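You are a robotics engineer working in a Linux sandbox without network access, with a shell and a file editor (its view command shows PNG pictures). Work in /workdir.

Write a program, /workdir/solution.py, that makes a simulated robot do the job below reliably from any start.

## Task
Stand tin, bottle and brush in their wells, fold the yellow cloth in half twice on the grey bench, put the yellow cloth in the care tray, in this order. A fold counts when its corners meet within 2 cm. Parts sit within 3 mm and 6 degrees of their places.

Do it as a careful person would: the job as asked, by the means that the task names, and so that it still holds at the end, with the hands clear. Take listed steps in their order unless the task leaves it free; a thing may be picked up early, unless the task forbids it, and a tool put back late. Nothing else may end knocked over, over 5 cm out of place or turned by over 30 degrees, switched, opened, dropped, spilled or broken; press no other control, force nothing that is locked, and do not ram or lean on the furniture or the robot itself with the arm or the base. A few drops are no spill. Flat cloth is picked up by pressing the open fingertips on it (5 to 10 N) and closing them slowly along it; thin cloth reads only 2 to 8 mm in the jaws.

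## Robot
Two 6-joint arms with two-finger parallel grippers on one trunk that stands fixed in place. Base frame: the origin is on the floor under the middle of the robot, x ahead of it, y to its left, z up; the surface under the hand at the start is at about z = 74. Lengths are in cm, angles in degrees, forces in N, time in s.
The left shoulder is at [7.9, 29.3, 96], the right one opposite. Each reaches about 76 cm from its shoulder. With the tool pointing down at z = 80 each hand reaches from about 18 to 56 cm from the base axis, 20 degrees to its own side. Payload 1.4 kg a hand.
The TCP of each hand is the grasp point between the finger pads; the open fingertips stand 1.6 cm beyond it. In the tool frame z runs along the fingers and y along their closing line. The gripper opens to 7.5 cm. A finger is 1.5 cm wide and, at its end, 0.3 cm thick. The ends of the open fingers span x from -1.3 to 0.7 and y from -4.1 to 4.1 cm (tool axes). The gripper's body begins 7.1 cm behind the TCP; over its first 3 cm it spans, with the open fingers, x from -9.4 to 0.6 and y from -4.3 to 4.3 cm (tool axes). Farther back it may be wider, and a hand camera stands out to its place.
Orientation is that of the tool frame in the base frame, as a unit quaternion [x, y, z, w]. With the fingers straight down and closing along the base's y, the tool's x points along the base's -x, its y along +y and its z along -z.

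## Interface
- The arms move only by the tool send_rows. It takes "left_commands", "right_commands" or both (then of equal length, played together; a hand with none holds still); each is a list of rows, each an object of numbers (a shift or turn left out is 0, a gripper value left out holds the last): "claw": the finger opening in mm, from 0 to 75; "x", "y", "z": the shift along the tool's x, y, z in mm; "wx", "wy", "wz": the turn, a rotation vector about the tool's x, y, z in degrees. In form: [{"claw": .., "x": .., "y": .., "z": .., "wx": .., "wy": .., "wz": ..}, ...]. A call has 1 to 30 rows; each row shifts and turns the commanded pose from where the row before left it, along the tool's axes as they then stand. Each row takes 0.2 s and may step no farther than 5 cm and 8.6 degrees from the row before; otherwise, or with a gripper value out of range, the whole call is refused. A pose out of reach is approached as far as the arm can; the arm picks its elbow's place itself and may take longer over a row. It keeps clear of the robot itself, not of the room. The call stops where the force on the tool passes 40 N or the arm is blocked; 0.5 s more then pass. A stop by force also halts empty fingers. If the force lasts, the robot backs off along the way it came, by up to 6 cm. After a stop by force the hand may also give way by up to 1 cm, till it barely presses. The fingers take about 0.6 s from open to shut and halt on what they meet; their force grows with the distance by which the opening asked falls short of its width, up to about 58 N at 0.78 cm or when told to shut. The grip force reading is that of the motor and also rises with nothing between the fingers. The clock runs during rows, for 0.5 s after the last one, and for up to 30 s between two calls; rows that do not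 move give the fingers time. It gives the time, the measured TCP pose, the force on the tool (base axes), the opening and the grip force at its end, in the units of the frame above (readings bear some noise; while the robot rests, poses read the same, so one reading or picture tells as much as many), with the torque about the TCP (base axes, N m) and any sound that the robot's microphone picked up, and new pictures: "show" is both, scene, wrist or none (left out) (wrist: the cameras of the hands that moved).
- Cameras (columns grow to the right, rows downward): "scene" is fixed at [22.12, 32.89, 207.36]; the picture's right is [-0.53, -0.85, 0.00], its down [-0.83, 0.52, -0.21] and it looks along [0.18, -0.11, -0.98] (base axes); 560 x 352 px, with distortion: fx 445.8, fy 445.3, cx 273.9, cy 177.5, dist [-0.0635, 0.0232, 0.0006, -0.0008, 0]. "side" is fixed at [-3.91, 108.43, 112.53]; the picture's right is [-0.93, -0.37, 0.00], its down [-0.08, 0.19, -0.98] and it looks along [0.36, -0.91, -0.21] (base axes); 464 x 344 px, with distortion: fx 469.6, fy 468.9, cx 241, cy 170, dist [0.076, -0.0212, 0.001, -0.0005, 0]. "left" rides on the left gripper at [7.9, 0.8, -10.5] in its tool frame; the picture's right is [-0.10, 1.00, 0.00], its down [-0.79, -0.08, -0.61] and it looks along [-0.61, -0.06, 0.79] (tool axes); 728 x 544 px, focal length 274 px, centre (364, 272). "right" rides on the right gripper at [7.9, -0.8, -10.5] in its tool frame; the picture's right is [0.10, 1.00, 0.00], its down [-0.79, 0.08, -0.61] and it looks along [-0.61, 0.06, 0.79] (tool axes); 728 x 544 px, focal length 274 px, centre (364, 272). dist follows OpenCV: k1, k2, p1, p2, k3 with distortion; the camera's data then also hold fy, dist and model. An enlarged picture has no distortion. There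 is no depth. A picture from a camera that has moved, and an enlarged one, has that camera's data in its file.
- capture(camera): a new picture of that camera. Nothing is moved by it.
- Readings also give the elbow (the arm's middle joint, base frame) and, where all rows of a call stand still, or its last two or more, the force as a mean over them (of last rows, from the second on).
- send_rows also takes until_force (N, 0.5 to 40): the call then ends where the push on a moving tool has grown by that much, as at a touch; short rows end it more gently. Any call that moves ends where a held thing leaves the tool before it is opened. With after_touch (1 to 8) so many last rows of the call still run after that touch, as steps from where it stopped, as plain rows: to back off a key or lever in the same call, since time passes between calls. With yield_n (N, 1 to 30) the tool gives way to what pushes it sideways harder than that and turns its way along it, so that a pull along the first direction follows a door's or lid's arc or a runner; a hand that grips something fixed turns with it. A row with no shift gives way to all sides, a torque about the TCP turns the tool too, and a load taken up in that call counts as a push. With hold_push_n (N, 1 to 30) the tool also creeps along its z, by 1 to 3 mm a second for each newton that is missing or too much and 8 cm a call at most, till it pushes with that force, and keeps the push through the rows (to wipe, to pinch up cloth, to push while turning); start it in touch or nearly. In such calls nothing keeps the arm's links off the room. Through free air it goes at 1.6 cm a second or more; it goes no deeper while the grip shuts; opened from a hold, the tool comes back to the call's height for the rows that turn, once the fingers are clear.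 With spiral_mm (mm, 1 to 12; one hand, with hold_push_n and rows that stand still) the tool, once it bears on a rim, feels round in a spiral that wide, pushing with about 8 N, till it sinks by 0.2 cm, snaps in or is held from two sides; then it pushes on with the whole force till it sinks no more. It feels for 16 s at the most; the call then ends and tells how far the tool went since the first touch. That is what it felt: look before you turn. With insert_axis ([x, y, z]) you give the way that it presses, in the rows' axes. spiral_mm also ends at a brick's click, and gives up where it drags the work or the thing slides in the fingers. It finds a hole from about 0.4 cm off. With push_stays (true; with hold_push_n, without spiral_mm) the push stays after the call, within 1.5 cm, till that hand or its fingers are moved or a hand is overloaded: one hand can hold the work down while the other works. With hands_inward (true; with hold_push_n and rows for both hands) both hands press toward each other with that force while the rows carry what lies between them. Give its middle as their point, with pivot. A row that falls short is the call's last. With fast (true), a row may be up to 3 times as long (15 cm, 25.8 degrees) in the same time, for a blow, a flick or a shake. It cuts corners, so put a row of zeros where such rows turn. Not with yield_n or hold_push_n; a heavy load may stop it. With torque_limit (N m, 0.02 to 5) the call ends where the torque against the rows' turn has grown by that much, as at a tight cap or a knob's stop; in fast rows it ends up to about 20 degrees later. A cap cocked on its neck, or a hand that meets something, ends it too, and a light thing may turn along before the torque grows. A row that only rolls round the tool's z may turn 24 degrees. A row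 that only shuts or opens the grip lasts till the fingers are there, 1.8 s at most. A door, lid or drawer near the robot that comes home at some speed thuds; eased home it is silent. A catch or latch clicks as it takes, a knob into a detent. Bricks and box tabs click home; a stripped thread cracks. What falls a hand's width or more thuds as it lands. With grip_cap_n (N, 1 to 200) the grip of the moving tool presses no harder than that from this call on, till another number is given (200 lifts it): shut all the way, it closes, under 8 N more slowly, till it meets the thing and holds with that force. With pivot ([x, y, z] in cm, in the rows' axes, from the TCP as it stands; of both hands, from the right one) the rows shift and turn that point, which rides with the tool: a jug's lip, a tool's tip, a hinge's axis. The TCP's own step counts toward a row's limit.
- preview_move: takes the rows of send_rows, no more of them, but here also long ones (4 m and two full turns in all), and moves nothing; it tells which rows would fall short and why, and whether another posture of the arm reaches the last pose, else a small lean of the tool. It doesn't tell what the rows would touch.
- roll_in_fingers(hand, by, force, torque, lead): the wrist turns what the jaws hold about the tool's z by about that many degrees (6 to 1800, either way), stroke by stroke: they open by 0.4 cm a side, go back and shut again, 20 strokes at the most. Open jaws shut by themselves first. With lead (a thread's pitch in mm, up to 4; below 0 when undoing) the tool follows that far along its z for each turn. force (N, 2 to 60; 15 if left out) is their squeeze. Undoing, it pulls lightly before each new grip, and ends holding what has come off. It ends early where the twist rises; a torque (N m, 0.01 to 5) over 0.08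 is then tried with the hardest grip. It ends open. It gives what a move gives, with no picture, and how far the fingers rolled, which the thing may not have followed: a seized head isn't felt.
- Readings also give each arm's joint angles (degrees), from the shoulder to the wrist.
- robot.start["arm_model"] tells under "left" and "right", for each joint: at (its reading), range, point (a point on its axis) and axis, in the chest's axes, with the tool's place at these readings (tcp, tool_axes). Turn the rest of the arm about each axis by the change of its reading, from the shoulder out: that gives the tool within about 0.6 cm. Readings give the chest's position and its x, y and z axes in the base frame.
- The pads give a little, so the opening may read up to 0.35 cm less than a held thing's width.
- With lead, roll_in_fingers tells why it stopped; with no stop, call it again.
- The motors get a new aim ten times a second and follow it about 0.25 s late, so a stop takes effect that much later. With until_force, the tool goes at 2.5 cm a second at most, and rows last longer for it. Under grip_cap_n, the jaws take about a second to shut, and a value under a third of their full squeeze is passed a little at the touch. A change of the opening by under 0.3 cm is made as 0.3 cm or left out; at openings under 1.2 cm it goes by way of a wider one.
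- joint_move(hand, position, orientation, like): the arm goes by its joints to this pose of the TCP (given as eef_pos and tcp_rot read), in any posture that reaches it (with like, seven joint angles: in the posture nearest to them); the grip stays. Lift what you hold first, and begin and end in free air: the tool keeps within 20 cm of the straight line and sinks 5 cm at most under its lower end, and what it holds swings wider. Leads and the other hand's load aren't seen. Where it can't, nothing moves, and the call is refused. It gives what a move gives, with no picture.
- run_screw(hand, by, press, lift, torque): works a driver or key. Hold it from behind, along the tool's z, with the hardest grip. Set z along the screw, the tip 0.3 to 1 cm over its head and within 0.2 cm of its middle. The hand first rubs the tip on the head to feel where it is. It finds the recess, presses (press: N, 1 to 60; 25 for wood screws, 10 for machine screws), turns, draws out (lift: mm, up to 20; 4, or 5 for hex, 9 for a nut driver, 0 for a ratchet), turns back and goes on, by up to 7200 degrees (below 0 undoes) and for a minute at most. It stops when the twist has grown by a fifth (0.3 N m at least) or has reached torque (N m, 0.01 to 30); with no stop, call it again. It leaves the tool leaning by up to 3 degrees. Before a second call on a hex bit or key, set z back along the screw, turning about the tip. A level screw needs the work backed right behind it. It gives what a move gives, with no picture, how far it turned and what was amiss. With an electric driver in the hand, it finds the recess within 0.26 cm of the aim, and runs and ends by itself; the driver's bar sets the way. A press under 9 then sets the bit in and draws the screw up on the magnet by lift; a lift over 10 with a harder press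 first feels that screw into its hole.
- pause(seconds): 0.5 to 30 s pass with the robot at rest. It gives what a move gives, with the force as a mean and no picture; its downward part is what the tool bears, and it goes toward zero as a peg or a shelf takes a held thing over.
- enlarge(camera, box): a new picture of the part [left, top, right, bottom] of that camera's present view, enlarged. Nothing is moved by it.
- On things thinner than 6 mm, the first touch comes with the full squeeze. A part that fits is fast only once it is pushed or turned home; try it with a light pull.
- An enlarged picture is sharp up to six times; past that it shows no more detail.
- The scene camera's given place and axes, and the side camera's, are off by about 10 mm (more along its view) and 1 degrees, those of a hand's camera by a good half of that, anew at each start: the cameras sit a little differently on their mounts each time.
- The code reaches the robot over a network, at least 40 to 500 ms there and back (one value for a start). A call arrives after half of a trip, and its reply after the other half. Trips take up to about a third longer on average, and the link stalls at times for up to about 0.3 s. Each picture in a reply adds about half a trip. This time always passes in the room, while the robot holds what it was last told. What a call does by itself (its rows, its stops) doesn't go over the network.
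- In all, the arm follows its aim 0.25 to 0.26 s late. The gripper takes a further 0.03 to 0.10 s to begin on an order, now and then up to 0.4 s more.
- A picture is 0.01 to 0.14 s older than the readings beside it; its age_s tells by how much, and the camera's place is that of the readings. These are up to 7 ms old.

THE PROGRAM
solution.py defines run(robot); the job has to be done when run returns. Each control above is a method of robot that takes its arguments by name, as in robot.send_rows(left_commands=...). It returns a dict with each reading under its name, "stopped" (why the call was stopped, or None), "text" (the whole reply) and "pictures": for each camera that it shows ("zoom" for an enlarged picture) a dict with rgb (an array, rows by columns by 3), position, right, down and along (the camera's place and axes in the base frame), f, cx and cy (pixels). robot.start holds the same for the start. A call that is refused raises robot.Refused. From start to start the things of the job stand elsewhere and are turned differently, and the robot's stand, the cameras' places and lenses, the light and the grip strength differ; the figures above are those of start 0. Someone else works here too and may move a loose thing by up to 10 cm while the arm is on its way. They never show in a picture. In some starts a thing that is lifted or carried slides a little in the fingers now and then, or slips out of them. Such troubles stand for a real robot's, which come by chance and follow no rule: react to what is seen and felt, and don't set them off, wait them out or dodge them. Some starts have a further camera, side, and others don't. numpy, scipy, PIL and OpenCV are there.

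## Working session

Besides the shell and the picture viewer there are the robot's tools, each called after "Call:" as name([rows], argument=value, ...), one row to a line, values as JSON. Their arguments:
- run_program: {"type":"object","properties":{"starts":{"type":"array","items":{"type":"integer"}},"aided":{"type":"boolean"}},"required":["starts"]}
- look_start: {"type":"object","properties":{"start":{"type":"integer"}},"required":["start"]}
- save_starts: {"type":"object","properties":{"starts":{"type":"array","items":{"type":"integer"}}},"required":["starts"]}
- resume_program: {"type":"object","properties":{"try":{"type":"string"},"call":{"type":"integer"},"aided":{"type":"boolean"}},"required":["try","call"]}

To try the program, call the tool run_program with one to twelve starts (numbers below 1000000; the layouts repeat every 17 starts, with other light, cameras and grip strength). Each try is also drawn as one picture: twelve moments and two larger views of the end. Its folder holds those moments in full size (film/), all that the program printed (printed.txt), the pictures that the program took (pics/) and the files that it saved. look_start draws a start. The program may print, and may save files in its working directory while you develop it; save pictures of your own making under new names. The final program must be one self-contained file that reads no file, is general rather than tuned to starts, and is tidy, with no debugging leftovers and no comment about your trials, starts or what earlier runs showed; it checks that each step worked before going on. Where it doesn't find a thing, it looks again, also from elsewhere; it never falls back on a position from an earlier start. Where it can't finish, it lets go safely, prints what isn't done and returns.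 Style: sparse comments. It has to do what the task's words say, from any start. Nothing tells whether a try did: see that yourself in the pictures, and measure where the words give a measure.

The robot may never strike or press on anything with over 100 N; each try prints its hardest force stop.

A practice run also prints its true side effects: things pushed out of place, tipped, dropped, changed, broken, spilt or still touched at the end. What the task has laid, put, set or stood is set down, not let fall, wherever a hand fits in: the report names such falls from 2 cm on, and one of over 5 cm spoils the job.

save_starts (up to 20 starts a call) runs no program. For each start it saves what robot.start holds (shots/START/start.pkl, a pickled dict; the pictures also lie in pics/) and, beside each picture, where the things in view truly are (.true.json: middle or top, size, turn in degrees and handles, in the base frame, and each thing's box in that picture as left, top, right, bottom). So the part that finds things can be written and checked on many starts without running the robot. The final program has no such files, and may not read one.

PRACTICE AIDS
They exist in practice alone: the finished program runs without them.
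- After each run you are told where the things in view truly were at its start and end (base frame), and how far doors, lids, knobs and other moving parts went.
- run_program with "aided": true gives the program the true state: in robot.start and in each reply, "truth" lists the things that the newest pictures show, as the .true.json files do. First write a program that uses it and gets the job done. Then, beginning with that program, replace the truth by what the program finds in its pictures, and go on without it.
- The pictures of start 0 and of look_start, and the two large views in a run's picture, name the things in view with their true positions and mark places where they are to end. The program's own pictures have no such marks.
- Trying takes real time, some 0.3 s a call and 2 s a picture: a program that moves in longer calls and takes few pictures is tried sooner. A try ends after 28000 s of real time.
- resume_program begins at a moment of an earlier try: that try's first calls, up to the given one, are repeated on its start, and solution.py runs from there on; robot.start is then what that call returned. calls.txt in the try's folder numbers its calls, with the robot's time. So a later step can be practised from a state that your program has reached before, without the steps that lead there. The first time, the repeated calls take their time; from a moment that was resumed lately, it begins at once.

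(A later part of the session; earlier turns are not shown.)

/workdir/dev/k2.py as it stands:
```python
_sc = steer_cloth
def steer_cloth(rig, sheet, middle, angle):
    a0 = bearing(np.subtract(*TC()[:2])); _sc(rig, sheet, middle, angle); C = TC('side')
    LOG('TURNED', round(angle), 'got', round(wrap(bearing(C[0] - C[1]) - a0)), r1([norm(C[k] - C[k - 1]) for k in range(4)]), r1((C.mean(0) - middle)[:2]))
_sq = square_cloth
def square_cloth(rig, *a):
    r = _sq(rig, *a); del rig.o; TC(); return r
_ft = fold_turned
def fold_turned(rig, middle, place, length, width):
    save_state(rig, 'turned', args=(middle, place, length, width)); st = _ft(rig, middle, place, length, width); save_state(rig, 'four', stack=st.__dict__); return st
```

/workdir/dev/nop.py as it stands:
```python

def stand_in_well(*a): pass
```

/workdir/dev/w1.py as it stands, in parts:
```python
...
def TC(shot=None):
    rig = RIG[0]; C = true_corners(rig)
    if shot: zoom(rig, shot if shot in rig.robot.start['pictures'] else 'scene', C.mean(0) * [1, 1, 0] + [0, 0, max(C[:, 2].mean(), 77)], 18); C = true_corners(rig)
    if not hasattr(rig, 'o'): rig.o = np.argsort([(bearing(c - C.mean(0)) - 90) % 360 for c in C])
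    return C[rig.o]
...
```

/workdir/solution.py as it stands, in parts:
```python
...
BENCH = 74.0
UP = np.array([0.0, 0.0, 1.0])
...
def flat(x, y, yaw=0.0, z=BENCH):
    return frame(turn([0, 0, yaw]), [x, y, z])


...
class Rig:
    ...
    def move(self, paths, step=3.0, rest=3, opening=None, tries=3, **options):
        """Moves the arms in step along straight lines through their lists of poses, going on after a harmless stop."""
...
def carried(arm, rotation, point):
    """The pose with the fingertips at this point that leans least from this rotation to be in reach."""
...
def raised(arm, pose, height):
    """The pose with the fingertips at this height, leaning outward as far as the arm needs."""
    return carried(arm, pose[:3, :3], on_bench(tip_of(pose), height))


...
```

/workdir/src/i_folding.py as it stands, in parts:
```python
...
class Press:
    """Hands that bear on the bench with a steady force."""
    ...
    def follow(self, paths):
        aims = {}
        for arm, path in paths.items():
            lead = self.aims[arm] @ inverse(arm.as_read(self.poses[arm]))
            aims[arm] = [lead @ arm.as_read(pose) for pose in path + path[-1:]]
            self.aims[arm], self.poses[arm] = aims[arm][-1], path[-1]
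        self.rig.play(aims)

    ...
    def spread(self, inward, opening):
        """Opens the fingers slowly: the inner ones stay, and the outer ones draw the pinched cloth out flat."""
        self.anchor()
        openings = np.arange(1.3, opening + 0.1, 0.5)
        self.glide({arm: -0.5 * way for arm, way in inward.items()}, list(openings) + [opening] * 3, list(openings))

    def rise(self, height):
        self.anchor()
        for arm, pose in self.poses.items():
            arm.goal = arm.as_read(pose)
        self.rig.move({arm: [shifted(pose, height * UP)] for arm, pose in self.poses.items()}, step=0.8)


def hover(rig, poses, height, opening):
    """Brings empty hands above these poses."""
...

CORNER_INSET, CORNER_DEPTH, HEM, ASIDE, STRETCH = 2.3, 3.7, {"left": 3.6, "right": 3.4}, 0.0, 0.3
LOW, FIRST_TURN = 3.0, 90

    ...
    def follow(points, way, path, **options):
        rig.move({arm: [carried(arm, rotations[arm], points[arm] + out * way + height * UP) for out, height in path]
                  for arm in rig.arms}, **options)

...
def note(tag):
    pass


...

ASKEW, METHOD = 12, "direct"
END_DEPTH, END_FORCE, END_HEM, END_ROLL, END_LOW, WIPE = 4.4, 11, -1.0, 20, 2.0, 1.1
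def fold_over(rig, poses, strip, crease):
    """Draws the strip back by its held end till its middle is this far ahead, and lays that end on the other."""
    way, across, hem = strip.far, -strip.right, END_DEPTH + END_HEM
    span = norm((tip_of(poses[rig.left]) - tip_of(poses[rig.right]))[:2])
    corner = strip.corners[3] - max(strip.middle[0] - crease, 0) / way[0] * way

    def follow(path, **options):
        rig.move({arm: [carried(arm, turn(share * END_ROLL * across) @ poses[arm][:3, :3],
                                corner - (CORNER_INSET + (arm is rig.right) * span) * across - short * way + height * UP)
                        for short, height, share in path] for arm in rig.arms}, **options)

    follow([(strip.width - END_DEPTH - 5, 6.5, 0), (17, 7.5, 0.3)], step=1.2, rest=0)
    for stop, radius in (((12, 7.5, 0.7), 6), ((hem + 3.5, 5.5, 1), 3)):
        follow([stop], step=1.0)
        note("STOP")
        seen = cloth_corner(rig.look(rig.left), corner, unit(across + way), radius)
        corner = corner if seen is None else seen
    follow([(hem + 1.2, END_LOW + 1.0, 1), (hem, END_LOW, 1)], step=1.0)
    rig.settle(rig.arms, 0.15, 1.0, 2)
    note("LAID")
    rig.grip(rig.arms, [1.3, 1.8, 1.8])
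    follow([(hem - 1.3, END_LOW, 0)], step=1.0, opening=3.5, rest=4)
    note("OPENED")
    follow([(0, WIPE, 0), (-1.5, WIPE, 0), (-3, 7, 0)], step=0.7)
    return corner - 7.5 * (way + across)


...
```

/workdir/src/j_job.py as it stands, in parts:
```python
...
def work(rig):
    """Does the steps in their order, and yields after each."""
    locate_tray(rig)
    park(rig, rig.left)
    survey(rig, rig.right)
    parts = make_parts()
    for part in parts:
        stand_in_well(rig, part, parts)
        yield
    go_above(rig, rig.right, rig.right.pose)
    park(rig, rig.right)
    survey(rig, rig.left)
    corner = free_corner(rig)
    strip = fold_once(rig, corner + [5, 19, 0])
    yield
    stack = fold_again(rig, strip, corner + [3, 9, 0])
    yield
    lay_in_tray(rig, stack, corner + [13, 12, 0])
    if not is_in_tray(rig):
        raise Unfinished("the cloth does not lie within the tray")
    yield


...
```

View /workdir/t.png

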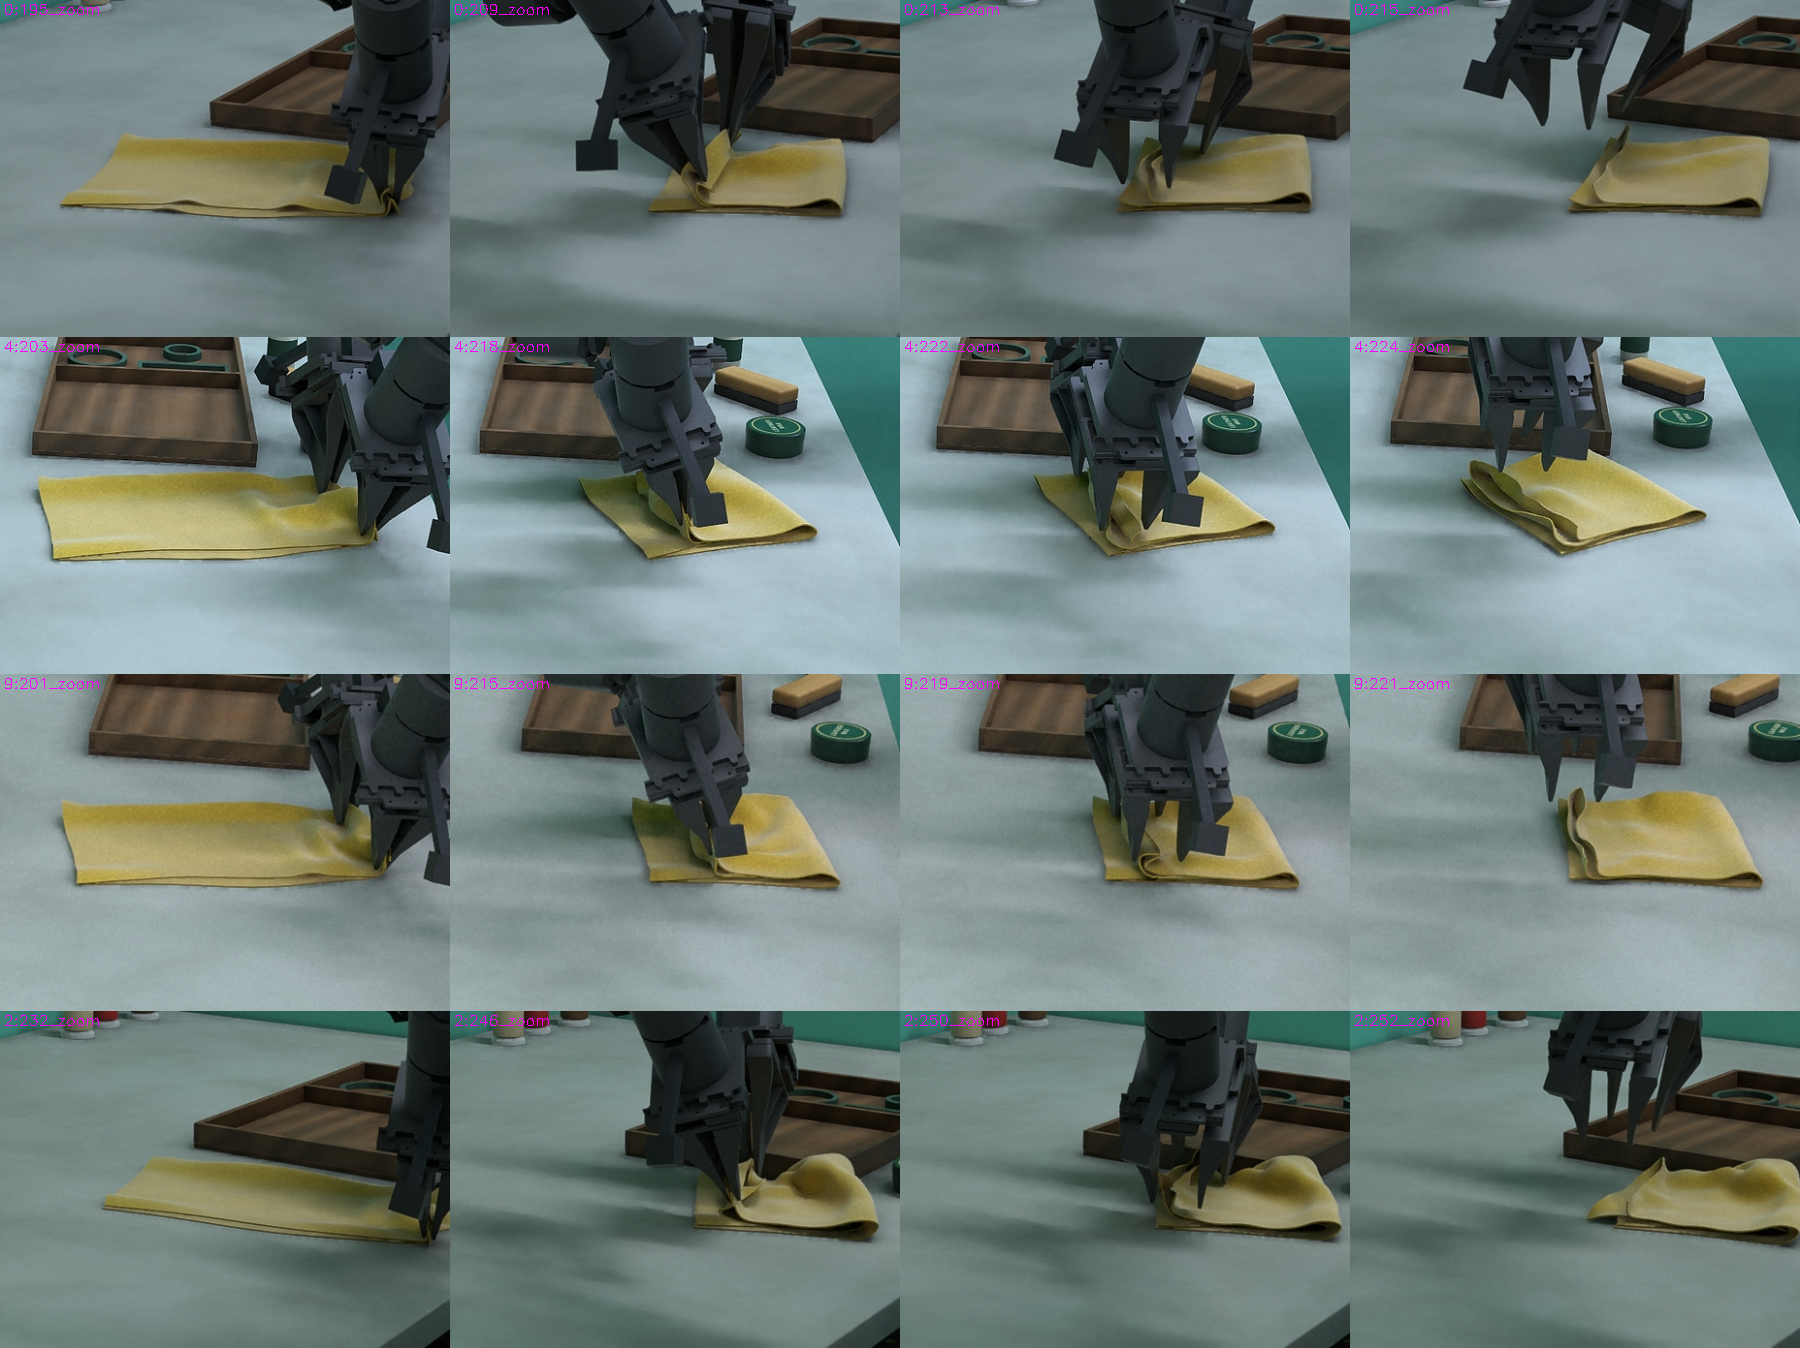

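```bash
cd /workdir && cat src/a_geometry.py src/d_arm.py src/e_rig.py src/h_cloth.py
```

```text
"""Stands tin, bottle and brush in their wells, folds the cloth twice and lays it in the tray.

Lengths are in cm and angles in degrees. Poses are 4x4 matrices in a frame in which the bench is
level at BENCH. The cameras and the arms are calibrated against the tray while the program runs.
"""
import itertools

import cv2
import numpy as np
from scipy.ndimage import map_coordinates
from scipy.optimize import least_squares
from scipy.spatial.transform import Rotation

BENCH = 74.0
UP = np.array([0.0, 0.0, 1.0])


class Unfinished(Exception):
    """A step could not be done."""


# ---------------------------------------------------------------- geometry

def turn(vector):
    return cv2.Rodrigues(np.radians(np.asarray(vector, float)))[0]


def turn_vector(matrix):
    return Rotation.from_matrix(matrix).as_rotvec(degrees=True)


def frame(rotation=np.eye(3), place=(0, 0, 0)):
    pose = np.eye(4)
    pose[:3, :3], pose[:3, 3] = rotation, place
    return pose


def inverse(pose):
    return frame(pose[:3, :3].T, -pose[:3, :3].T @ pose[:3, 3])


def apply(pose, points):
    return np.asarray(points, float) @ pose[:3, :3].T + pose[:3, 3]


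def about(pivot, change):
    """A turn by change[:3] about the pivot, then a shift by change[3:]."""
    rotation = turn(change[:3])
    return frame(rotation, pivot - rotation @ pivot + change[3:])


def change_of(pivot, pose):
    return np.r_[turn_vector(pose[:3, :3]), apply(pose, pivot) - pivot]


def shifted(pose, shift):
    return frame(place=shift) @ pose


def between(first, second, share):
    rotation = first[:3, :3] @ turn(share * turn_vector(first[:3, :3].T @ second[:3, :3]))
    return frame(rotation, first[:3, 3] + share * (second[:3, 3] - first[:3, 3]))


def flat(x, y, yaw=0.0, z=BENCH):
    return frame(turn([0, 0, yaw]), [x, y, z])


def on_bench(point, height=0.0):
    return np.r_[point[:2], BENCH + height]


def pointing(yaw, lean=0.0):
    """The tool's rotation with the fingers down, leaning forward about their closing line."""
    return turn([0, 0, yaw]) @ turn([0, -lean, 0]) @ np.diag([-1.0, 1.0, -1.0])


def bearing(vector):
    return float(np.degrees(np.arctan2(vector[1], vector[0])))


def heading(angle):
    return np.array([np.cos(np.radians(angle)), np.sin(np.radians(angle))])


def wrap(angle, period=360.0):
    return (angle + period / 2) % period - period / 2


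def norm(vector):
    return float(np.linalg.norm(vector))


def unit(vectors):
    vectors = np.asarray(vectors, float)
    return vectors / np.maximum(np.linalg.norm(vectors, axis=-1, keepdims=True), 1e-9)


def nearest_rotation(matrix):
    left, _, right = np.linalg.svd(matrix)
    return left @ right


# ---------------------------------------------------------------- the arms

FINGERTIP = np.array([0.1, 0.0, 1.6])
FINGER_BACK = np.array([[0.65, 0.31, 1.3], [0.64, 0.74, -1.1], [0.65, 2.355, -5.0]])
FINGER_FRONT = np.array([[-0.74, 0, 1.3], [-1.98, 0, -0.2], [-3.12, 0, -2.2], [-4.03, 0, -3.6]])
FINGER_END = np.array([[0.64, 0.1, 1.6], [0.64, 0.2, 1.6]])
MOUNT_DOUBT = np.array([0.5, 0.5, 0.5, 0.35, 0.35, 0.9])


def tip_pose(point, rotation):
    """The tool pose that puts the middle of the fingertips at this point."""
    return frame(rotation, np.asarray(point) - rotation @ FINGERTIP)


def tip_of(pose):
    return apply(pose, FINGERTIP)


def finger_edges(opening):
    model = []
    for side in (-1, 1):
        mirror = np.array([1, side, 1])
        for line, outward, count in ((FINGER_BACK, (0, 1, 0), 9), (FINGER_FRONT, (0, -1, 0), 4), (FINGER_END, UP, 4)):
            line = (line + [0, opening / 2, 0]) * mirror
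            for start, end in zip(line, line[1:]):
                points = np.linspace(start, end, count + 2)[1:-1]
                model.append(edges(points, unit(end - start), outward * mirror, (0.15, 0.15, 0.15)))
    return np.concatenate(model)


def hand_blocks(opening):
    """Convex pieces that cover the gripper, in the tool's frame."""
    blocks = [np.array([[x, y, z] for x in (-9.5, 0.9) for y in (-6.3, 6.3) for z in (-5.4, -14)])]
    tip = [[0.85, -0.15, 1.8], [0.85, 0.5, 1.8], [-0.8, -0.15, 1.8], [-0.8, 0.5, 1.8]]
    waist = [[0.85, -0.15, -1.1], [0.85, 0.95, -1.1], [-2.8, -0.15, -1.1], [-2.8, 0.95, -1.1]]
    root = [[0.85, -0.15, -6.0], [0.85, 3.0, -6.0], [-6.2, -0.15, -6.0], [-6.2, 3.0, -6.0]]
    for piece in (tip + waist, waist + root):
        blocks += [(np.array(piece) + [0, opening / 2, 0]) * [1, side, 1] for side in (-1, 1)]
    return blocks


class Arm:
    """One arm's geometry, and how its true pose differs from the pose that it reads."""

    # Joint offsets, the base's turn and shift, and the camera's turn and shift on its mount.
    USUAL = np.r_[np.zeros(6), 0.1, -0.7, 0.1, 0, 0, -0.2, np.zeros(6)]
    DOUBT = np.r_[0.5, 0.6, 0.6, 4.0, 2.0, 3.0, 0.25, 0.6, 1.5, 3.0, 3.0, 0.6]
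    PLAY = np.array([0.15, 0.15, 0.15, 0.2, 0.2, 0.2])
    SAG = np.array([0, 0, 0, 0.07, 0.1, 0])
    # How far each joint stays behind its aim by friction.
    LAG = np.array([0.15, 1.1, 0.65, 0.55, 0.65, 0.5])

    def __init__(self, name, start):
        self.name, self.side = name, 1.0 if name == "left" else -1.0
        self.foot = np.array(start["arm_model"][name]["point"][0]) + start["chest position"]
        self.shoulder_height = start["arm_model"][name]["point"][1][2] + start["chest position"][2]
        self.update(start)
        self.restart(self.read)
        self.mount = inverse(self.read) @ stated_pose(start["pictures"][name])
        self.errors = self.USUAL.copy()
        self.mount_guess, self.mount_weight = np.zeros(6), np.diag(1 / MOUNT_DOUBT)
        self.sightings = []

    def update(self, reply):
        self.read = frame(Rotation.from_quat(reply[self.name + "_tcp_rot"]).as_matrix(), reply[self.name + "_eef_pos"])
        self.opening = reply[self.name + "_grip_width"]
        self.squeezing = reply[self.name + "_gripper_force"] > 10
        self.force = np.array(reply[self.name + "_ft_force"])
        self.torque = np.array(reply[self.name + "_ft_torque"])

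    def restart(self, read, sure=True):
        """Takes the robot's aim to be this pose. The goal is where the reading is meant to be."""
        self.aim, self.goal, self.lead, self.sure = read, read, np.zeros(6), sure

    def joints(self, pose):
        """The six joints' angles, axes and places for a tool pose as read."""
        wrist, along = apply(pose, [-4.43, 0, -16.6]), pose[:3, 2]
        swing = bearing(wrist - self.foot)
        ahead, across = np.r_[heading(swing), 0], np.r_[heading(swing + 90), 0]
        nose = unit(np.cross(along, across))
        knuckle = wrist + 7.4 * np.cross(nose, across)
        shoulder = np.r_[self.foot[:2] + 2.0 * ahead[:2], self.shoulder_height]
        out, up = (knuckle - shoulder) @ ahead, knuckle[2] - shoulder[2]
        bend = np.arccos(np.clip((out ** 2 + up ** 2 - 26.4 ** 2 - 25.22 ** 2) / (2 * 26.4 * 25.22), -1, 1))
        lift = np.arctan2(out, up) - np.arctan2(25.22 * np.sin(bend), 26.4 + 25.22 * np.cos(bend))
        elbow = shoulder + 26.4 * (np.sin(lift) * ahead + np.cos(lift) * UP)
        pitch = np.arctan2(-nose[2], nose @ ahead) + np.pi - lift - bend
        roll = np.arctan2(-pose[:3, 0] @ np.cross(nose, along), -pose[:3, 0] @ nose)
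        angles = np.degrees([np.radians(swing), lift, bend, pitch, np.arcsin(along @ across), roll])
        angles += [0, 0, 13.76, -13.76, 0, 0]
        return angles, [UP, across, across, across, nose, -along], [self.foot, shoulder, elbow, knuckle, wrist, wrist]

    def angles(self, pose):
        return self.joints(pose)[0]

    def turned(self, pose, angles, sag=np.zeros(6)):
        """The pose after the joints have turned by these angles, and given way to the hand's weight."""
        _, axes, places = self.joints(pose)
        weight, total = apply(pose, [-4.2, 0, -12.5]), np.eye(4)
        for axis, place, angle, give in zip(axes, places, angles, sag):
            lever = weight - place
            total = total @ about(place, np.r_[axis * (angle + give * (lever[0] * axis[1] - lever[1] * axis[0])), 0, 0, 0])
        return total @ pose

    def as_true(self, read, errors):
        return about(self.foot, errors[6:12]) @ self.turned(read, errors[:6], self.SAG)

    @property
    def pose(self):
        return self.as_true(self.read, self.errors)

    @property
    def camera_on_tool(self):
        return self.mount @ about(np.zeros(3), self.errors[12:])

    def as_read(self, pose):
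        read = pose
        for _ in range(3):
            read = read @ inverse(self.as_true(read, self.errors)) @ pose
        return frame(nearest_rotation(read[:3, :3]), read[:3, 3])

    def reaches(self, pose, margin=1.0):
        swing, lift, bend, pitch, yaw, roll = self.angles(self.as_read(pose))
        return (22 + 14 * margin < bend < 174 - 6 * margin and abs(pitch) < 87 - 5 * margin
                and abs(roll) < 116 - 8 * margin and abs(yaw) < 60 and lift > -40 and abs(swing) < 100)

    def aim_for(self, pose):
        """The aim that brings the tool on to this true pose, each joint being led against its friction."""
        read = self.as_read(pose)
        self.lead = np.clip(self.lead + 4 * (self.angles(read) - self.angles(self.goal)), -self.LAG, self.LAG)
        self.goal = read
        return self.turned(read, self.lead)

    def corrected_aim(self):
        """The aim that takes out what each joint still misses of the goal."""
        miss = self.angles(self.goal) - self.angles(self.read)
        way = np.sign(miss)
        lead = way * np.clip(way * (self.lead + miss), 0.6 * self.LAG, self.LAG + 1.0)
        self.lead = np.where(np.abs(miss) > 0.1, lead, self.lead)
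        return self.turned(self.goal, self.lead)

    def miss(self):
        """How far the tool is from its goal, in cm and in degrees."""
        change = change_of(self.read[:3, 3], self.goal @ inverse(self.read))
        return norm(change[3:]), norm(change[:3])

    def row_to(self, aim):
        step = inverse(self.aim) @ aim
        share = min(1.0, 4.9 / max(norm(step[:3, 3]), 1e-9), 8.5 / max(norm(turn_vector(step[:3, :3])), 1e-9))
        step = between(np.eye(4), step, share)
        self.aim = self.aim @ step
        values = np.r_[10 * step[:3, 3], turn_vector(step[:3, :3])]
        return dict(zip(("x", "y", "z", "wx", "wy", "wz"), values.round(4).tolist()))

    def arc_to(self, pose):
        """The path to a pose along which all joints turn evenly."""
        angles = self.angles(self.as_read(pose)) - self.angles(self.goal)
        return [self.as_true(self.turned(self.goal, share * angles), self.errors) for share in (0.2, 0.4, 0.6, 0.8)] + [pose]

    def toward(self, place):
        return bearing(np.asarray(place)[:2] - self.foot[:2])

    def fit_fingers(self, view, opening):
        """Finds the camera's place on its mount from the outline of the fingers."""
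        view.pose = np.eye(4)
        model, pivot = finger_edges(opening), self.mount[:3, 3]
        fits = []
        for x, y, z in np.mgrid[-0.5:0.6:0.5, -0.5:0.6:0.5, -1.4:1.5:1.4].reshape(3, -1).T:
            guess = inverse(self.mount @ frame(place=[x, y, z]))
            fits.append(Fit(view, guess, lambda eye: model, [0.6] * 3 + [1.0] * 3, (14, 9, 6, 4, 3, 3), pivot))
        best = max(fits, key=lambda fit: fit.hits)
        if best.share < 0.6:
            return False
        self.mount_guess = change_of(np.zeros(3), inverse(self.mount) @ inverse(best.pose))
        self.mount_weight = np.diag(1 / np.array([0.2, 0.3, 0.3, 0.06, 0.06, 0.08]))
        self.calibrate()
        return True

    def add_sighting(self, read, camera, fit, guess, pivot):
        """Notes where a fit of the tray puts the camera at this reading."""
        _, axes, places = self.joints(read)
        to_tray = inverse(guess)
        play = np.array([change_of(pivot, to_tray @ about(place, np.r_[axis * angle, 0, 0, 0]) @ guess)
                         for axis, place, angle in zip(axes, places, self.PLAY)])
        spread = np.linalg.inv(fit.information + 1e-3 * np.eye(6)) + play.T @ play + 0.03 ** 2 * np.eye(6)
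        self.sightings.append((read, camera, guess, pivot, np.linalg.cholesky(np.linalg.inv(spread)).T))
        self.calibrate()

    def calibrate(self):
        def misses(errors):
            on_tool = self.mount @ about(np.zeros(3), errors[12:])
            out = [(errors - self.USUAL)[:12] / self.DOUBT, self.mount_weight @ (errors[12:] - self.mount_guess)]
            for read, camera, tray, pivot, weight in self.sightings[:6] + self.sightings[6:][-6:]:
                expected = self.as_true(read, errors) @ on_tool
                out.append(weight @ change_of(pivot, inverse(tray) @ expected @ inverse(camera) @ tray))
            return np.concatenate(out)

        self.errors = least_squares(misses, self.errors, loss="soft_l1", f_scale=2.5, max_nfev=4).x


def stated_pose(picture):
    axes = np.array([picture["right"], picture["down"], picture["along"]], float).T
    return frame(nearest_rotation(axes), picture["position"])


# ---------------------------------------------------------------- moving and looking

OUT_OF_REACH, LOST_HOLD = "out of reach", "left the tool"


class Rig:
    """The robot, moved along paths of true poses."""

    def __init__(self, robot):
        self.robot = robot
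        self.arms = self.left, self.right = Arm("left", robot.start), Arm("right", robot.start)
        self.tray = self.overhead = None

    def note(self, reply):
        for arm in self.arms:
            arm.update(reply)

    def play(self, aims, openings=None, **options):
        """Sends the arms through their aims and openings, row by row. Returns why it stopped, or None."""
        for first in range(0, len(next(iter(aims.values()))), 30):
            commands = {}
            for arm, poses in aims.items():
                rows = [arm.row_to(pose) for pose in poses[first:first + 30]]
                for row, opening in zip(rows, (openings or {}).get(arm, [])[first:]):
                    row["claw"] = round(10 * float(opening), 2)
                commands[arm.name + "_commands"] = rows
            reply = self.robot.send_rows(**commands, **options)
            self.note(reply)
            stopped = reply["stopped"] or (OUT_OF_REACH if OUT_OF_REACH in reply["text"] else None)
            if stopped:
                for arm in aims:
                    arm.restart(arm.read)
                return stopped
        return None

    def move(self, paths, step=3.0, rest=3, opening=None, tries=3, **options):
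        """Moves the arms in step along straight lines through their lists of poses, going on after a harmless stop."""
        rows = {arm: [arm.as_true(arm.goal, arm.errors)] for arm in paths}
        for poses in zip(*paths.values()):
            changes = [inverse(rows[arm][-1]) @ pose for arm, pose in zip(paths, poses)]
            count = max(max(norm(c[:3, 3]) / step, norm(turn_vector(c[:3, :3])) / 6.5) for c in changes)
            for arm, pose in zip(paths, poses):
                rows[arm] += [between(rows[arm][-1], pose, share) for share in np.linspace(0, 1, int(count) + 2)[1:]]
        passed = 0
        for _ in range(tries):
            rows = {arm: poses[passed + 1:] or poses[-1:] for arm, poses in rows.items()}
            aims = {arm: [arm.aim_for(pose) for pose in poses + poses[-1:] * rest] for arm, poses in rows.items()}
            stopped = self.play(aims, None if opening is None else dict.fromkeys(paths, [opening]), **options)
            if not stopped or not (OUT_OF_REACH in stopped or LOST_HOLD in stopped):
                break
            passed = 1 + np.argmin(sum(np.linalg.norm(np.array(poses)[:, :3, 3] - arm.pose[:3, 3], axis=1)
                                       for arm, poses in rows.items()))
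        return stopped

    def settle(self, arms, near=0.15, level=0.35, tries=4):
        """Brings the tools to their goals, to so many cm and degrees."""
        for _ in range(tries):
            off = [arm for arm in arms if (np.array(arm.miss()) > (near, level)).any()]
            if not off or self.play({arm: [arm.corrected_aim()] * 3 for arm in off}):
                break

    def grip(self, arms, openings, **options):
        """Sets the fingers to these openings, one after the other."""
        return self.play({arm: [arm.aim] * len(openings) for arm in arms}, {arm: openings for arm in arms}, **options)

    def jump(self, arm, pose):
        """Goes through free air by the joints, which also makes the robot's aim known."""
        read = arm.as_read(pose)
        swing, lift, bend, pitch, yaw, roll = arm.angles(read)
        like = [-arm.side * swing, lift, 0.0, bend, pitch, 90 + arm.side * yaw, arm.side * roll]
        try:
            self.note(self.robot.joint_move(hand=arm.name, position=read[:3, 3].tolist(), like=[float(a) for a in like],
                                            orientation=Rotation.from_matrix(read[:3, :3]).as_quat().tolist()))
        except self.robot.Refused:
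            self.move({arm: arm.arc_to(pose)}, step=4.0)
            return
        arm.restart(read)
        self.play({arm: [read] * 2})

    def look(self, arm):
        view = View(self.robot.capture(camera=arm.name)["pictures"][arm.name], arm.pose @ arm.camera_on_tool)
        for block in hand_blocks(arm.opening):
            view.hide(block, arm.pose)
        return view

    def overview(self, middle, half):
        """An enlarged view, from the scene camera, of the bench around a place."""
        picture, pose = self.overhead
        whole = View(picture, pose)
        around = whole.pixels(middle + half * np.c_[heading(np.arange(0, 360, 30)).T, np.zeros(12)])
        box = np.r_[np.clip(around.min(0), 0, whole.size - 20), np.clip(around.max(0), 20, whole.size)]
        return View(self.robot.enlarge(camera="scene", box=[int(v) for v in box])["pictures"]["zoom"], pose)

    def sight_tray(self, arm, view):
        """Calibrates the arm on the tray in this view, and corrects the view's pose."""
        eye = apply(inverse(self.tray), view.pose[:3, 3])
        doubt = np.array([4.0, 4.0, 4.0, 2.5, 2.5, 1.2]) / (1 + len(arm.sightings[:5]))
        guess = self.tray if len(arm.sightings) > 4 else align_tray(view, self.tray, eye, doubt)
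        fit = Fit(view, guess, tray_edges, [2, 2, 2, 1, 1, 1], (12, 8, 5, 3, 3), eye)
        if fit.hits < 120 or fit.share < 0.45:
            return False
        view.pose = self.tray @ inverse(fit.pose) @ view.pose
        arm.add_sighting(arm.read, view.pose, fit, self.tray, eye)
        return True


def within_reach(arm, place, yaw, lean, roll=0.0):
    """The pose nearest to this one that the arm reaches, by leaning more or else staying short."""
    inward = unit(np.r_[arm.foot[:2] - place[:2], 0])
    for short in np.arange(0, 40, 2.0):
        for extra in np.arange(0, max(36 - lean, 1), 5.0):
            pose = frame(pointing(yaw, lean + extra) @ turn([roll, 0, 0]), place + short * inward)
            if arm.reaches(pose):
                return pose
    raise Unfinished("no pose within the %s arm's reach" % arm.name)


def carried(arm, rotation, point):
    """The pose with the fingertips at this point that leans least from this rotation to be in reach."""
    axis = np.r_[heading(arm.toward(point) + 90), 0]
    for margin in (1.0, 0.2):
        for lean in sorted(np.arange(-20, 51, 2.5), key=lambda lean: abs(lean - 0.1)):
            pose = tip_pose(point, turn(-lean * axis) @ rotation)
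            if arm.reaches(pose, margin):
                return pose
    raise Unfinished("a place is out of the %s arm's reach" % arm.name)


def park(rig, arm):
    swing = 70 if arm is rig.left else -35
    pose = frame(pointing(swing, 10), np.r_[arm.foot[:2] + 23 * heading(swing), BENCH + 22])
    if norm(arm.pose[:3, 3] - pose[:3, 3]) > 4:
        rig.jump(arm, pose)


def locate_tray(rig):
    for attempt in range(3):
        picture = rig.robot.capture(camera="scene")["pictures"]["scene"]
        matrix = np.array([[picture["f"], 0, picture["cx"]], [0, picture.get("fy", picture["f"]), picture["cy"]], [0, 0, 1]])
        square = np.array([matrix[0], [0, picture["f"], picture["cy"]], matrix[2]])
        straight = cv2.undistort(np.asarray(picture["rgb"]), matrix, np.array(picture.get("dist", np.zeros(5))), None, square)
        view = View(dict(picture, rgb=straight), stated_pose(picture))
        fit = Fit(view, search_tray(view), tray_edges, [1, 1, 3, 1, 1, 1], (5, 4, 3, 2, 2))
        if fit.share > 0.3:
            rig.tray = flat(*fit.pose[:2, 3], bearing(fit.pose[:3, 0]))
            rig.overhead = picture, rig.tray @ inverse(fit.pose) @ view.pose
            return
        for arm in rig.arms:
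            park(rig, arm)
    raise Unfinished("the tray was not found")


def find_tray_again(rig):
    for arm in rig.arms:
        park(rig, arm)
    view = rig.overview(rig.tray[:3, 3], 35)
    fit = Fit(view, search_tray(view), tray_edges, [0.3, 0.3, 3, 1, 1, 0.2], (9, 6, 4, 3, 3))
    if fit.share < 0.3:
        raise Unfinished("the tray was not found")
    rig.tray = flat(*fit.pose[:2, 3], bearing(fit.pose[:3, 0]))


def tray_in(rig, view):
    """The tray's pose as a hand's camera sees it from close by, or None."""
    eye = apply(inverse(rig.tray), view.pose[:3, 3])

    def best_from(guess):
        starts = [guess @ flat(*step * axis, 0, 0) for axis in np.eye(2) for step in (-1.2, -0.6, 0.6, 1.2)] + [guess]
        return max((Fit(view, start, tray_edges, [0.7, 0.7, 1, 0.5, 0.5, 0.3], (12, 8, 5, 3, 3), eye) for start in starts),
                   key=lambda fit: fit.hits)

    fit = best_from(rig.tray)
    if fit.share < 0.75:
        guess = align_tray(view, rig.tray, np.zeros(3), np.array([0.2, 0.2, 4, 2, 2, 0.1]))
        fit = max(fit, best_from(guess), key=lambda fit: fit.hits)
    if fit.hits < 40 or fit.share < 0.55:
        return None
    if norm((fit.pose - rig.tray)[:2, 3]) > 0.9:
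        rig.tray = flat(*fit.pose[:2, 3], bearing(fit.pose[:3, 0]))
    return fit.pose


# Poses for calibration: the tool's place from the tray's middle, its yaw, lean and roll.
SURVEY = {
    "right": [(-8, -5, 20, 10, 25, 0), (-5, -12, 15, 65, 15, 8), (4, -6, 15, 5, 25, -8), (-6, 4, 15, -35, 20, 0),
              (-12, -8, 14, 15, 35, 0), (0, -6, 14, -10, 0, 0), (-4, -6, 17, 40, 30, -6), (-8, -2, 15, -15, 20, 8)],
    "left": [(-6, 8, 20, -55, 30, 0), (-12, 10, 14, -30, 35, 8), (2, 12, 14, -100, 25, -8), (-14, -2, 15, 0, 25, 0),
             (-2, 22, 12, -85, 30, 0), (-12, 16, 11, -10, 5, 0), (-6, 10, 16, -70, 30, 6), (-10, 6, 14, -20, 25, -6)],
}


def survey(rig, arm):
    """Calibrates an arm from pictures of the tray and of its own fingers."""
    brightest = None
    for x, y, height, yaw, lean, roll in SURVEY[arm.name]:
        rig.jump(arm, within_reach(arm, rig.tray[:3, 3] + [x, y, height], yaw, lean, roll))
        view = rig.look(arm)
        rig.sight_tray(arm, view)
        brightest = view.rgb if brightest is None else np.maximum(brightest, view.rgb)
        if len(arm.sightings) == 6:
            break
    if len(arm.sightings) < 4:
        raise Unfinished("the %s arm could not be calibrated" % arm.name)
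    view.rgb, view.hidden = brightest, np.zeros_like(view.hidden)
    arm.fit_fingers(view, arm.opening)


# ---------------------------------------------------------------- seeing the cloth and the bench

def outlines(view, mask, blocked, z):
    """The outlines of a mask's patches on a level, largest first, without their blocked parts."""
    mask = cv2.morphologyEx((mask & (view.hidden == 0)).astype(np.uint8), cv2.MORPH_OPEN, np.ones((3, 3), np.uint8))
    contours = cv2.findContours(mask, cv2.RETR_EXTERNAL, cv2.CHAIN_APPROX_NONE)[0]
    blocked = np.pad((view.hidden | blocked)[1:-1, 1:-1], 1, constant_values=1)
    blocked = cv2.dilate(blocked, np.ones((5, 5), np.uint8))
    patches = []
    for contour in sorted(contours, key=cv2.contourArea, reverse=True)[:5]:
        pixels = contour[blocked[contour[:, 0, 1], contour[:, 0, 0]] == 0, 0]
        points = view.on_level(pixels, z)
        points = points[(apply(inverse(view.pose), points)[:, 2] > 0) & (np.abs(points[:, :2] - (45, 15)) < 55).all(1)]
        if len(points) > 30:
            points[:, 2] = BENCH
            patches.append(points[np.unique(np.rint(points / 0.15), axis=0, return_index=True)[1]])
    return patches


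def cloth_patches(view, height=0.15):
    return outlines(view, is_yellow(view.rgb), False, BENCH + height)


def cloth_outline(view, height=0.15):
    return (cloth_patches(view, height) + [np.zeros((0, 3))])[0]


def fit_side(outline, start, end, width):
    """The straight part of an outline near a line, as a point and a direction, or None."""
    middle, along = (start + end) / 2, unit(end - start)
    across = np.cross(UP, along)
    run, off = (outline - middle) @ along, (outline - middle) @ across
    near = (np.abs(run) < norm(end - start) / 2) & (np.abs(off) < width)
    run, off = run[near], off[near]
    if len(run) < 12:
        return None
    slopes, offsets = np.mgrid[-0.3:0.31:0.02, -width:width:0.1].reshape(2, -1)
    votes = np.maximum(1 - ((off - slopes[:, None] * run - offsets[:, None]) / 0.35) ** 2, 0).sum(1)
    best = (votes * (1 - np.abs(slopes))).argmax()
    close = np.abs(off - slopes[best] * run - offsets[best]) < 0.4
    if close.sum() < 12 or np.ptp(run[close]) < 2:
        return None
    slope, offset = np.polyfit(run[close], off[close], 1)
    return middle + offset * across, unit(along + slope * across)


def crossing(first, second):
    (point, along), (other, way) = first, second
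    return point + along * np.cross(other - point, way)[2] / np.cross(along, way)[2]


def bench_edge(view, start, end, width):
    """The bench's edge near a line, as a point and a direction, or None."""
    cloth = cv2.dilate(is_yellow(view.rgb).astype(np.uint8), np.ones((7, 7), np.uint8))
    patches = outlines(view, (view.rgb.min(-1) > 0.52) | (cloth > 0), cloth, BENCH)
    return fit_side(patches[0], start, end, width) if patches else None


def cloth_corner(view, guess, outward, radius, height=0.15):
    """The cloth's outermost corner near a guess, or None."""
    outline = cloth_outline(view, height)
    near = outline[np.linalg.norm(outline - guess, axis=1) < radius]
    if len(near) < 15:
        return None
    corner = near[(near @ outward).argmax()]
    around = outline[np.linalg.norm(outline - corner, axis=1) < 2.5] - corner
    aside = around @ np.cross(UP, outward)
    return corner if aside.min() < -1 and aside.max() > 1 and (around @ outward).max() < 0.2 else None


class Sheet:
    """A four-sided outline. Its corners are near left, near right, far right and far left, seen along a bearing."""

    def __init__(self, outline, ahead=0.0):
        box = cv2.boxPoints(cv2.minAreaRect(outline[:, :2].astype(np.float32))).astype(float)
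        order = np.argsort([(bearing(corner - box.mean(0)) - 90 - ahead) % 360 for corner in box])
        box = np.c_[box, np.full(4, BENCH)][order]
        sides = [fit_side(outline, start, end, 2.0) or (start, unit(end - start))
                 for start, end in zip(box, np.roll(box, -1, 0))]
        self.corners = a, b, c, d = np.array([crossing(sides[k - 1], sides[k]) for k in range(4)])
        self.middle, self.outline = self.corners.mean(0), outline
        self.length, self.width = norm(b + c - a - d) / 2, norm(c + d - a - b) / 2
        self.right = unit(b + c - a - d)
        self.far = np.cross(UP, self.right)

    def measures(self, length, width, within):
        return abs(self.length - length) < within and abs(self.width - width) < within
```

```bash
cd /workdir && cp -r src bak/src_q && python3 - <<'E'
import re
p='src/i_folding.py'; s=open(p).read()
s=s.replace('''    follow([(0, WIPE, 0), (-1.5, WIPE, 0), (-3, 7, 0)], step=0.7)
    return corner - 7.5 * (way + across)
''','''    if FINISH == "pat":
        follow([(0.5, WIPE, 0), (-0.5, WIPE, 0)] + [(-0.6, -0.3, 0)] * 3 + [(-0.6, 4, 0)], step=0.7)
    else:
        follow([(0.5, WIPE, 0), (-2.0, WIPE, 0), (-3, 4, 0)], step=0.7)
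    note("WIPED")
    smooth_hem(rig, {arm: carried(arm, poses[arm][:3, :3], corner - inset * across - 4.5 * way + 0.4 * UP)
                     for arm, inset in zip(rig.arms, (2.0, strip.length - 1.3))}, way)
    return corner - 7.5 * (way + across)


def smooth_hem(rig, poses, way):
    """Pins the stack with the shut fingertips, and opens them so that the outer fingers stroke its hem flat."""
    hover(rig, poses, 3.5, 0)
    press = Press(rig, poses, 4)
    press.spread(dict.fromkeys(rig.arms, -way), 5.5)
    press.rise(6)
''')
s=s.replace('ASKEW, METHOD = 12, "direct"','ASKEW, METHOD, FINISH = 12, "direct", "pat"')
s=s.replace('HEM, ASIDE, STRETCH = 2.3, 3.7, {"left": 3.6, "right": 3.4}, 0.0, 0.3','HEM, ASIDE, STRETCH = 2.3, 3.7, {"left": 3.6, "right": 3.4}, 0.4, 0.3')
s=s.replace('LOW, FIRST_TURN = 3.0, 90','LOW, FIRST_TURN = 3.0, 0')
open(p,'w').write(s)
p='src/j_job.py'; s=open(p).read()
s=s.replace('corner + [3, 9, 0]','corner + [3, 11.5, 0]')
open(p,'w').write(s)
E
cat > dev/k3.py <<'E'
def VARY(k):
    i = [0, 1, 2, 3, 4, 5, 6, 7, 9, 12, 14, 16].index(k)
    return dict(FINISH=("wipe", "pat", "wipe")[i % 3], WIPE=(1.1, 1.0, 0.5)[i % 3], END_DEPTH=(3.7, 4.4)[i // 3 % 2])
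_smooth = smooth_hem
def smooth_hem(rig, *a):
    if TC()[:, 2].max() - BENCH > 1.0: _smooth(rig, *a); note('SMOOTHED')
    else: rig.move({arm: [raised(arm, arm.pose, 8)] for arm in rig.arms})
E
dev/build.sh dev/dbg.py dev/w1.py dev/nop.py dev/k2.py dev/k3.py && python3 -m py_compile solution.py
```

```text
(no output)
```

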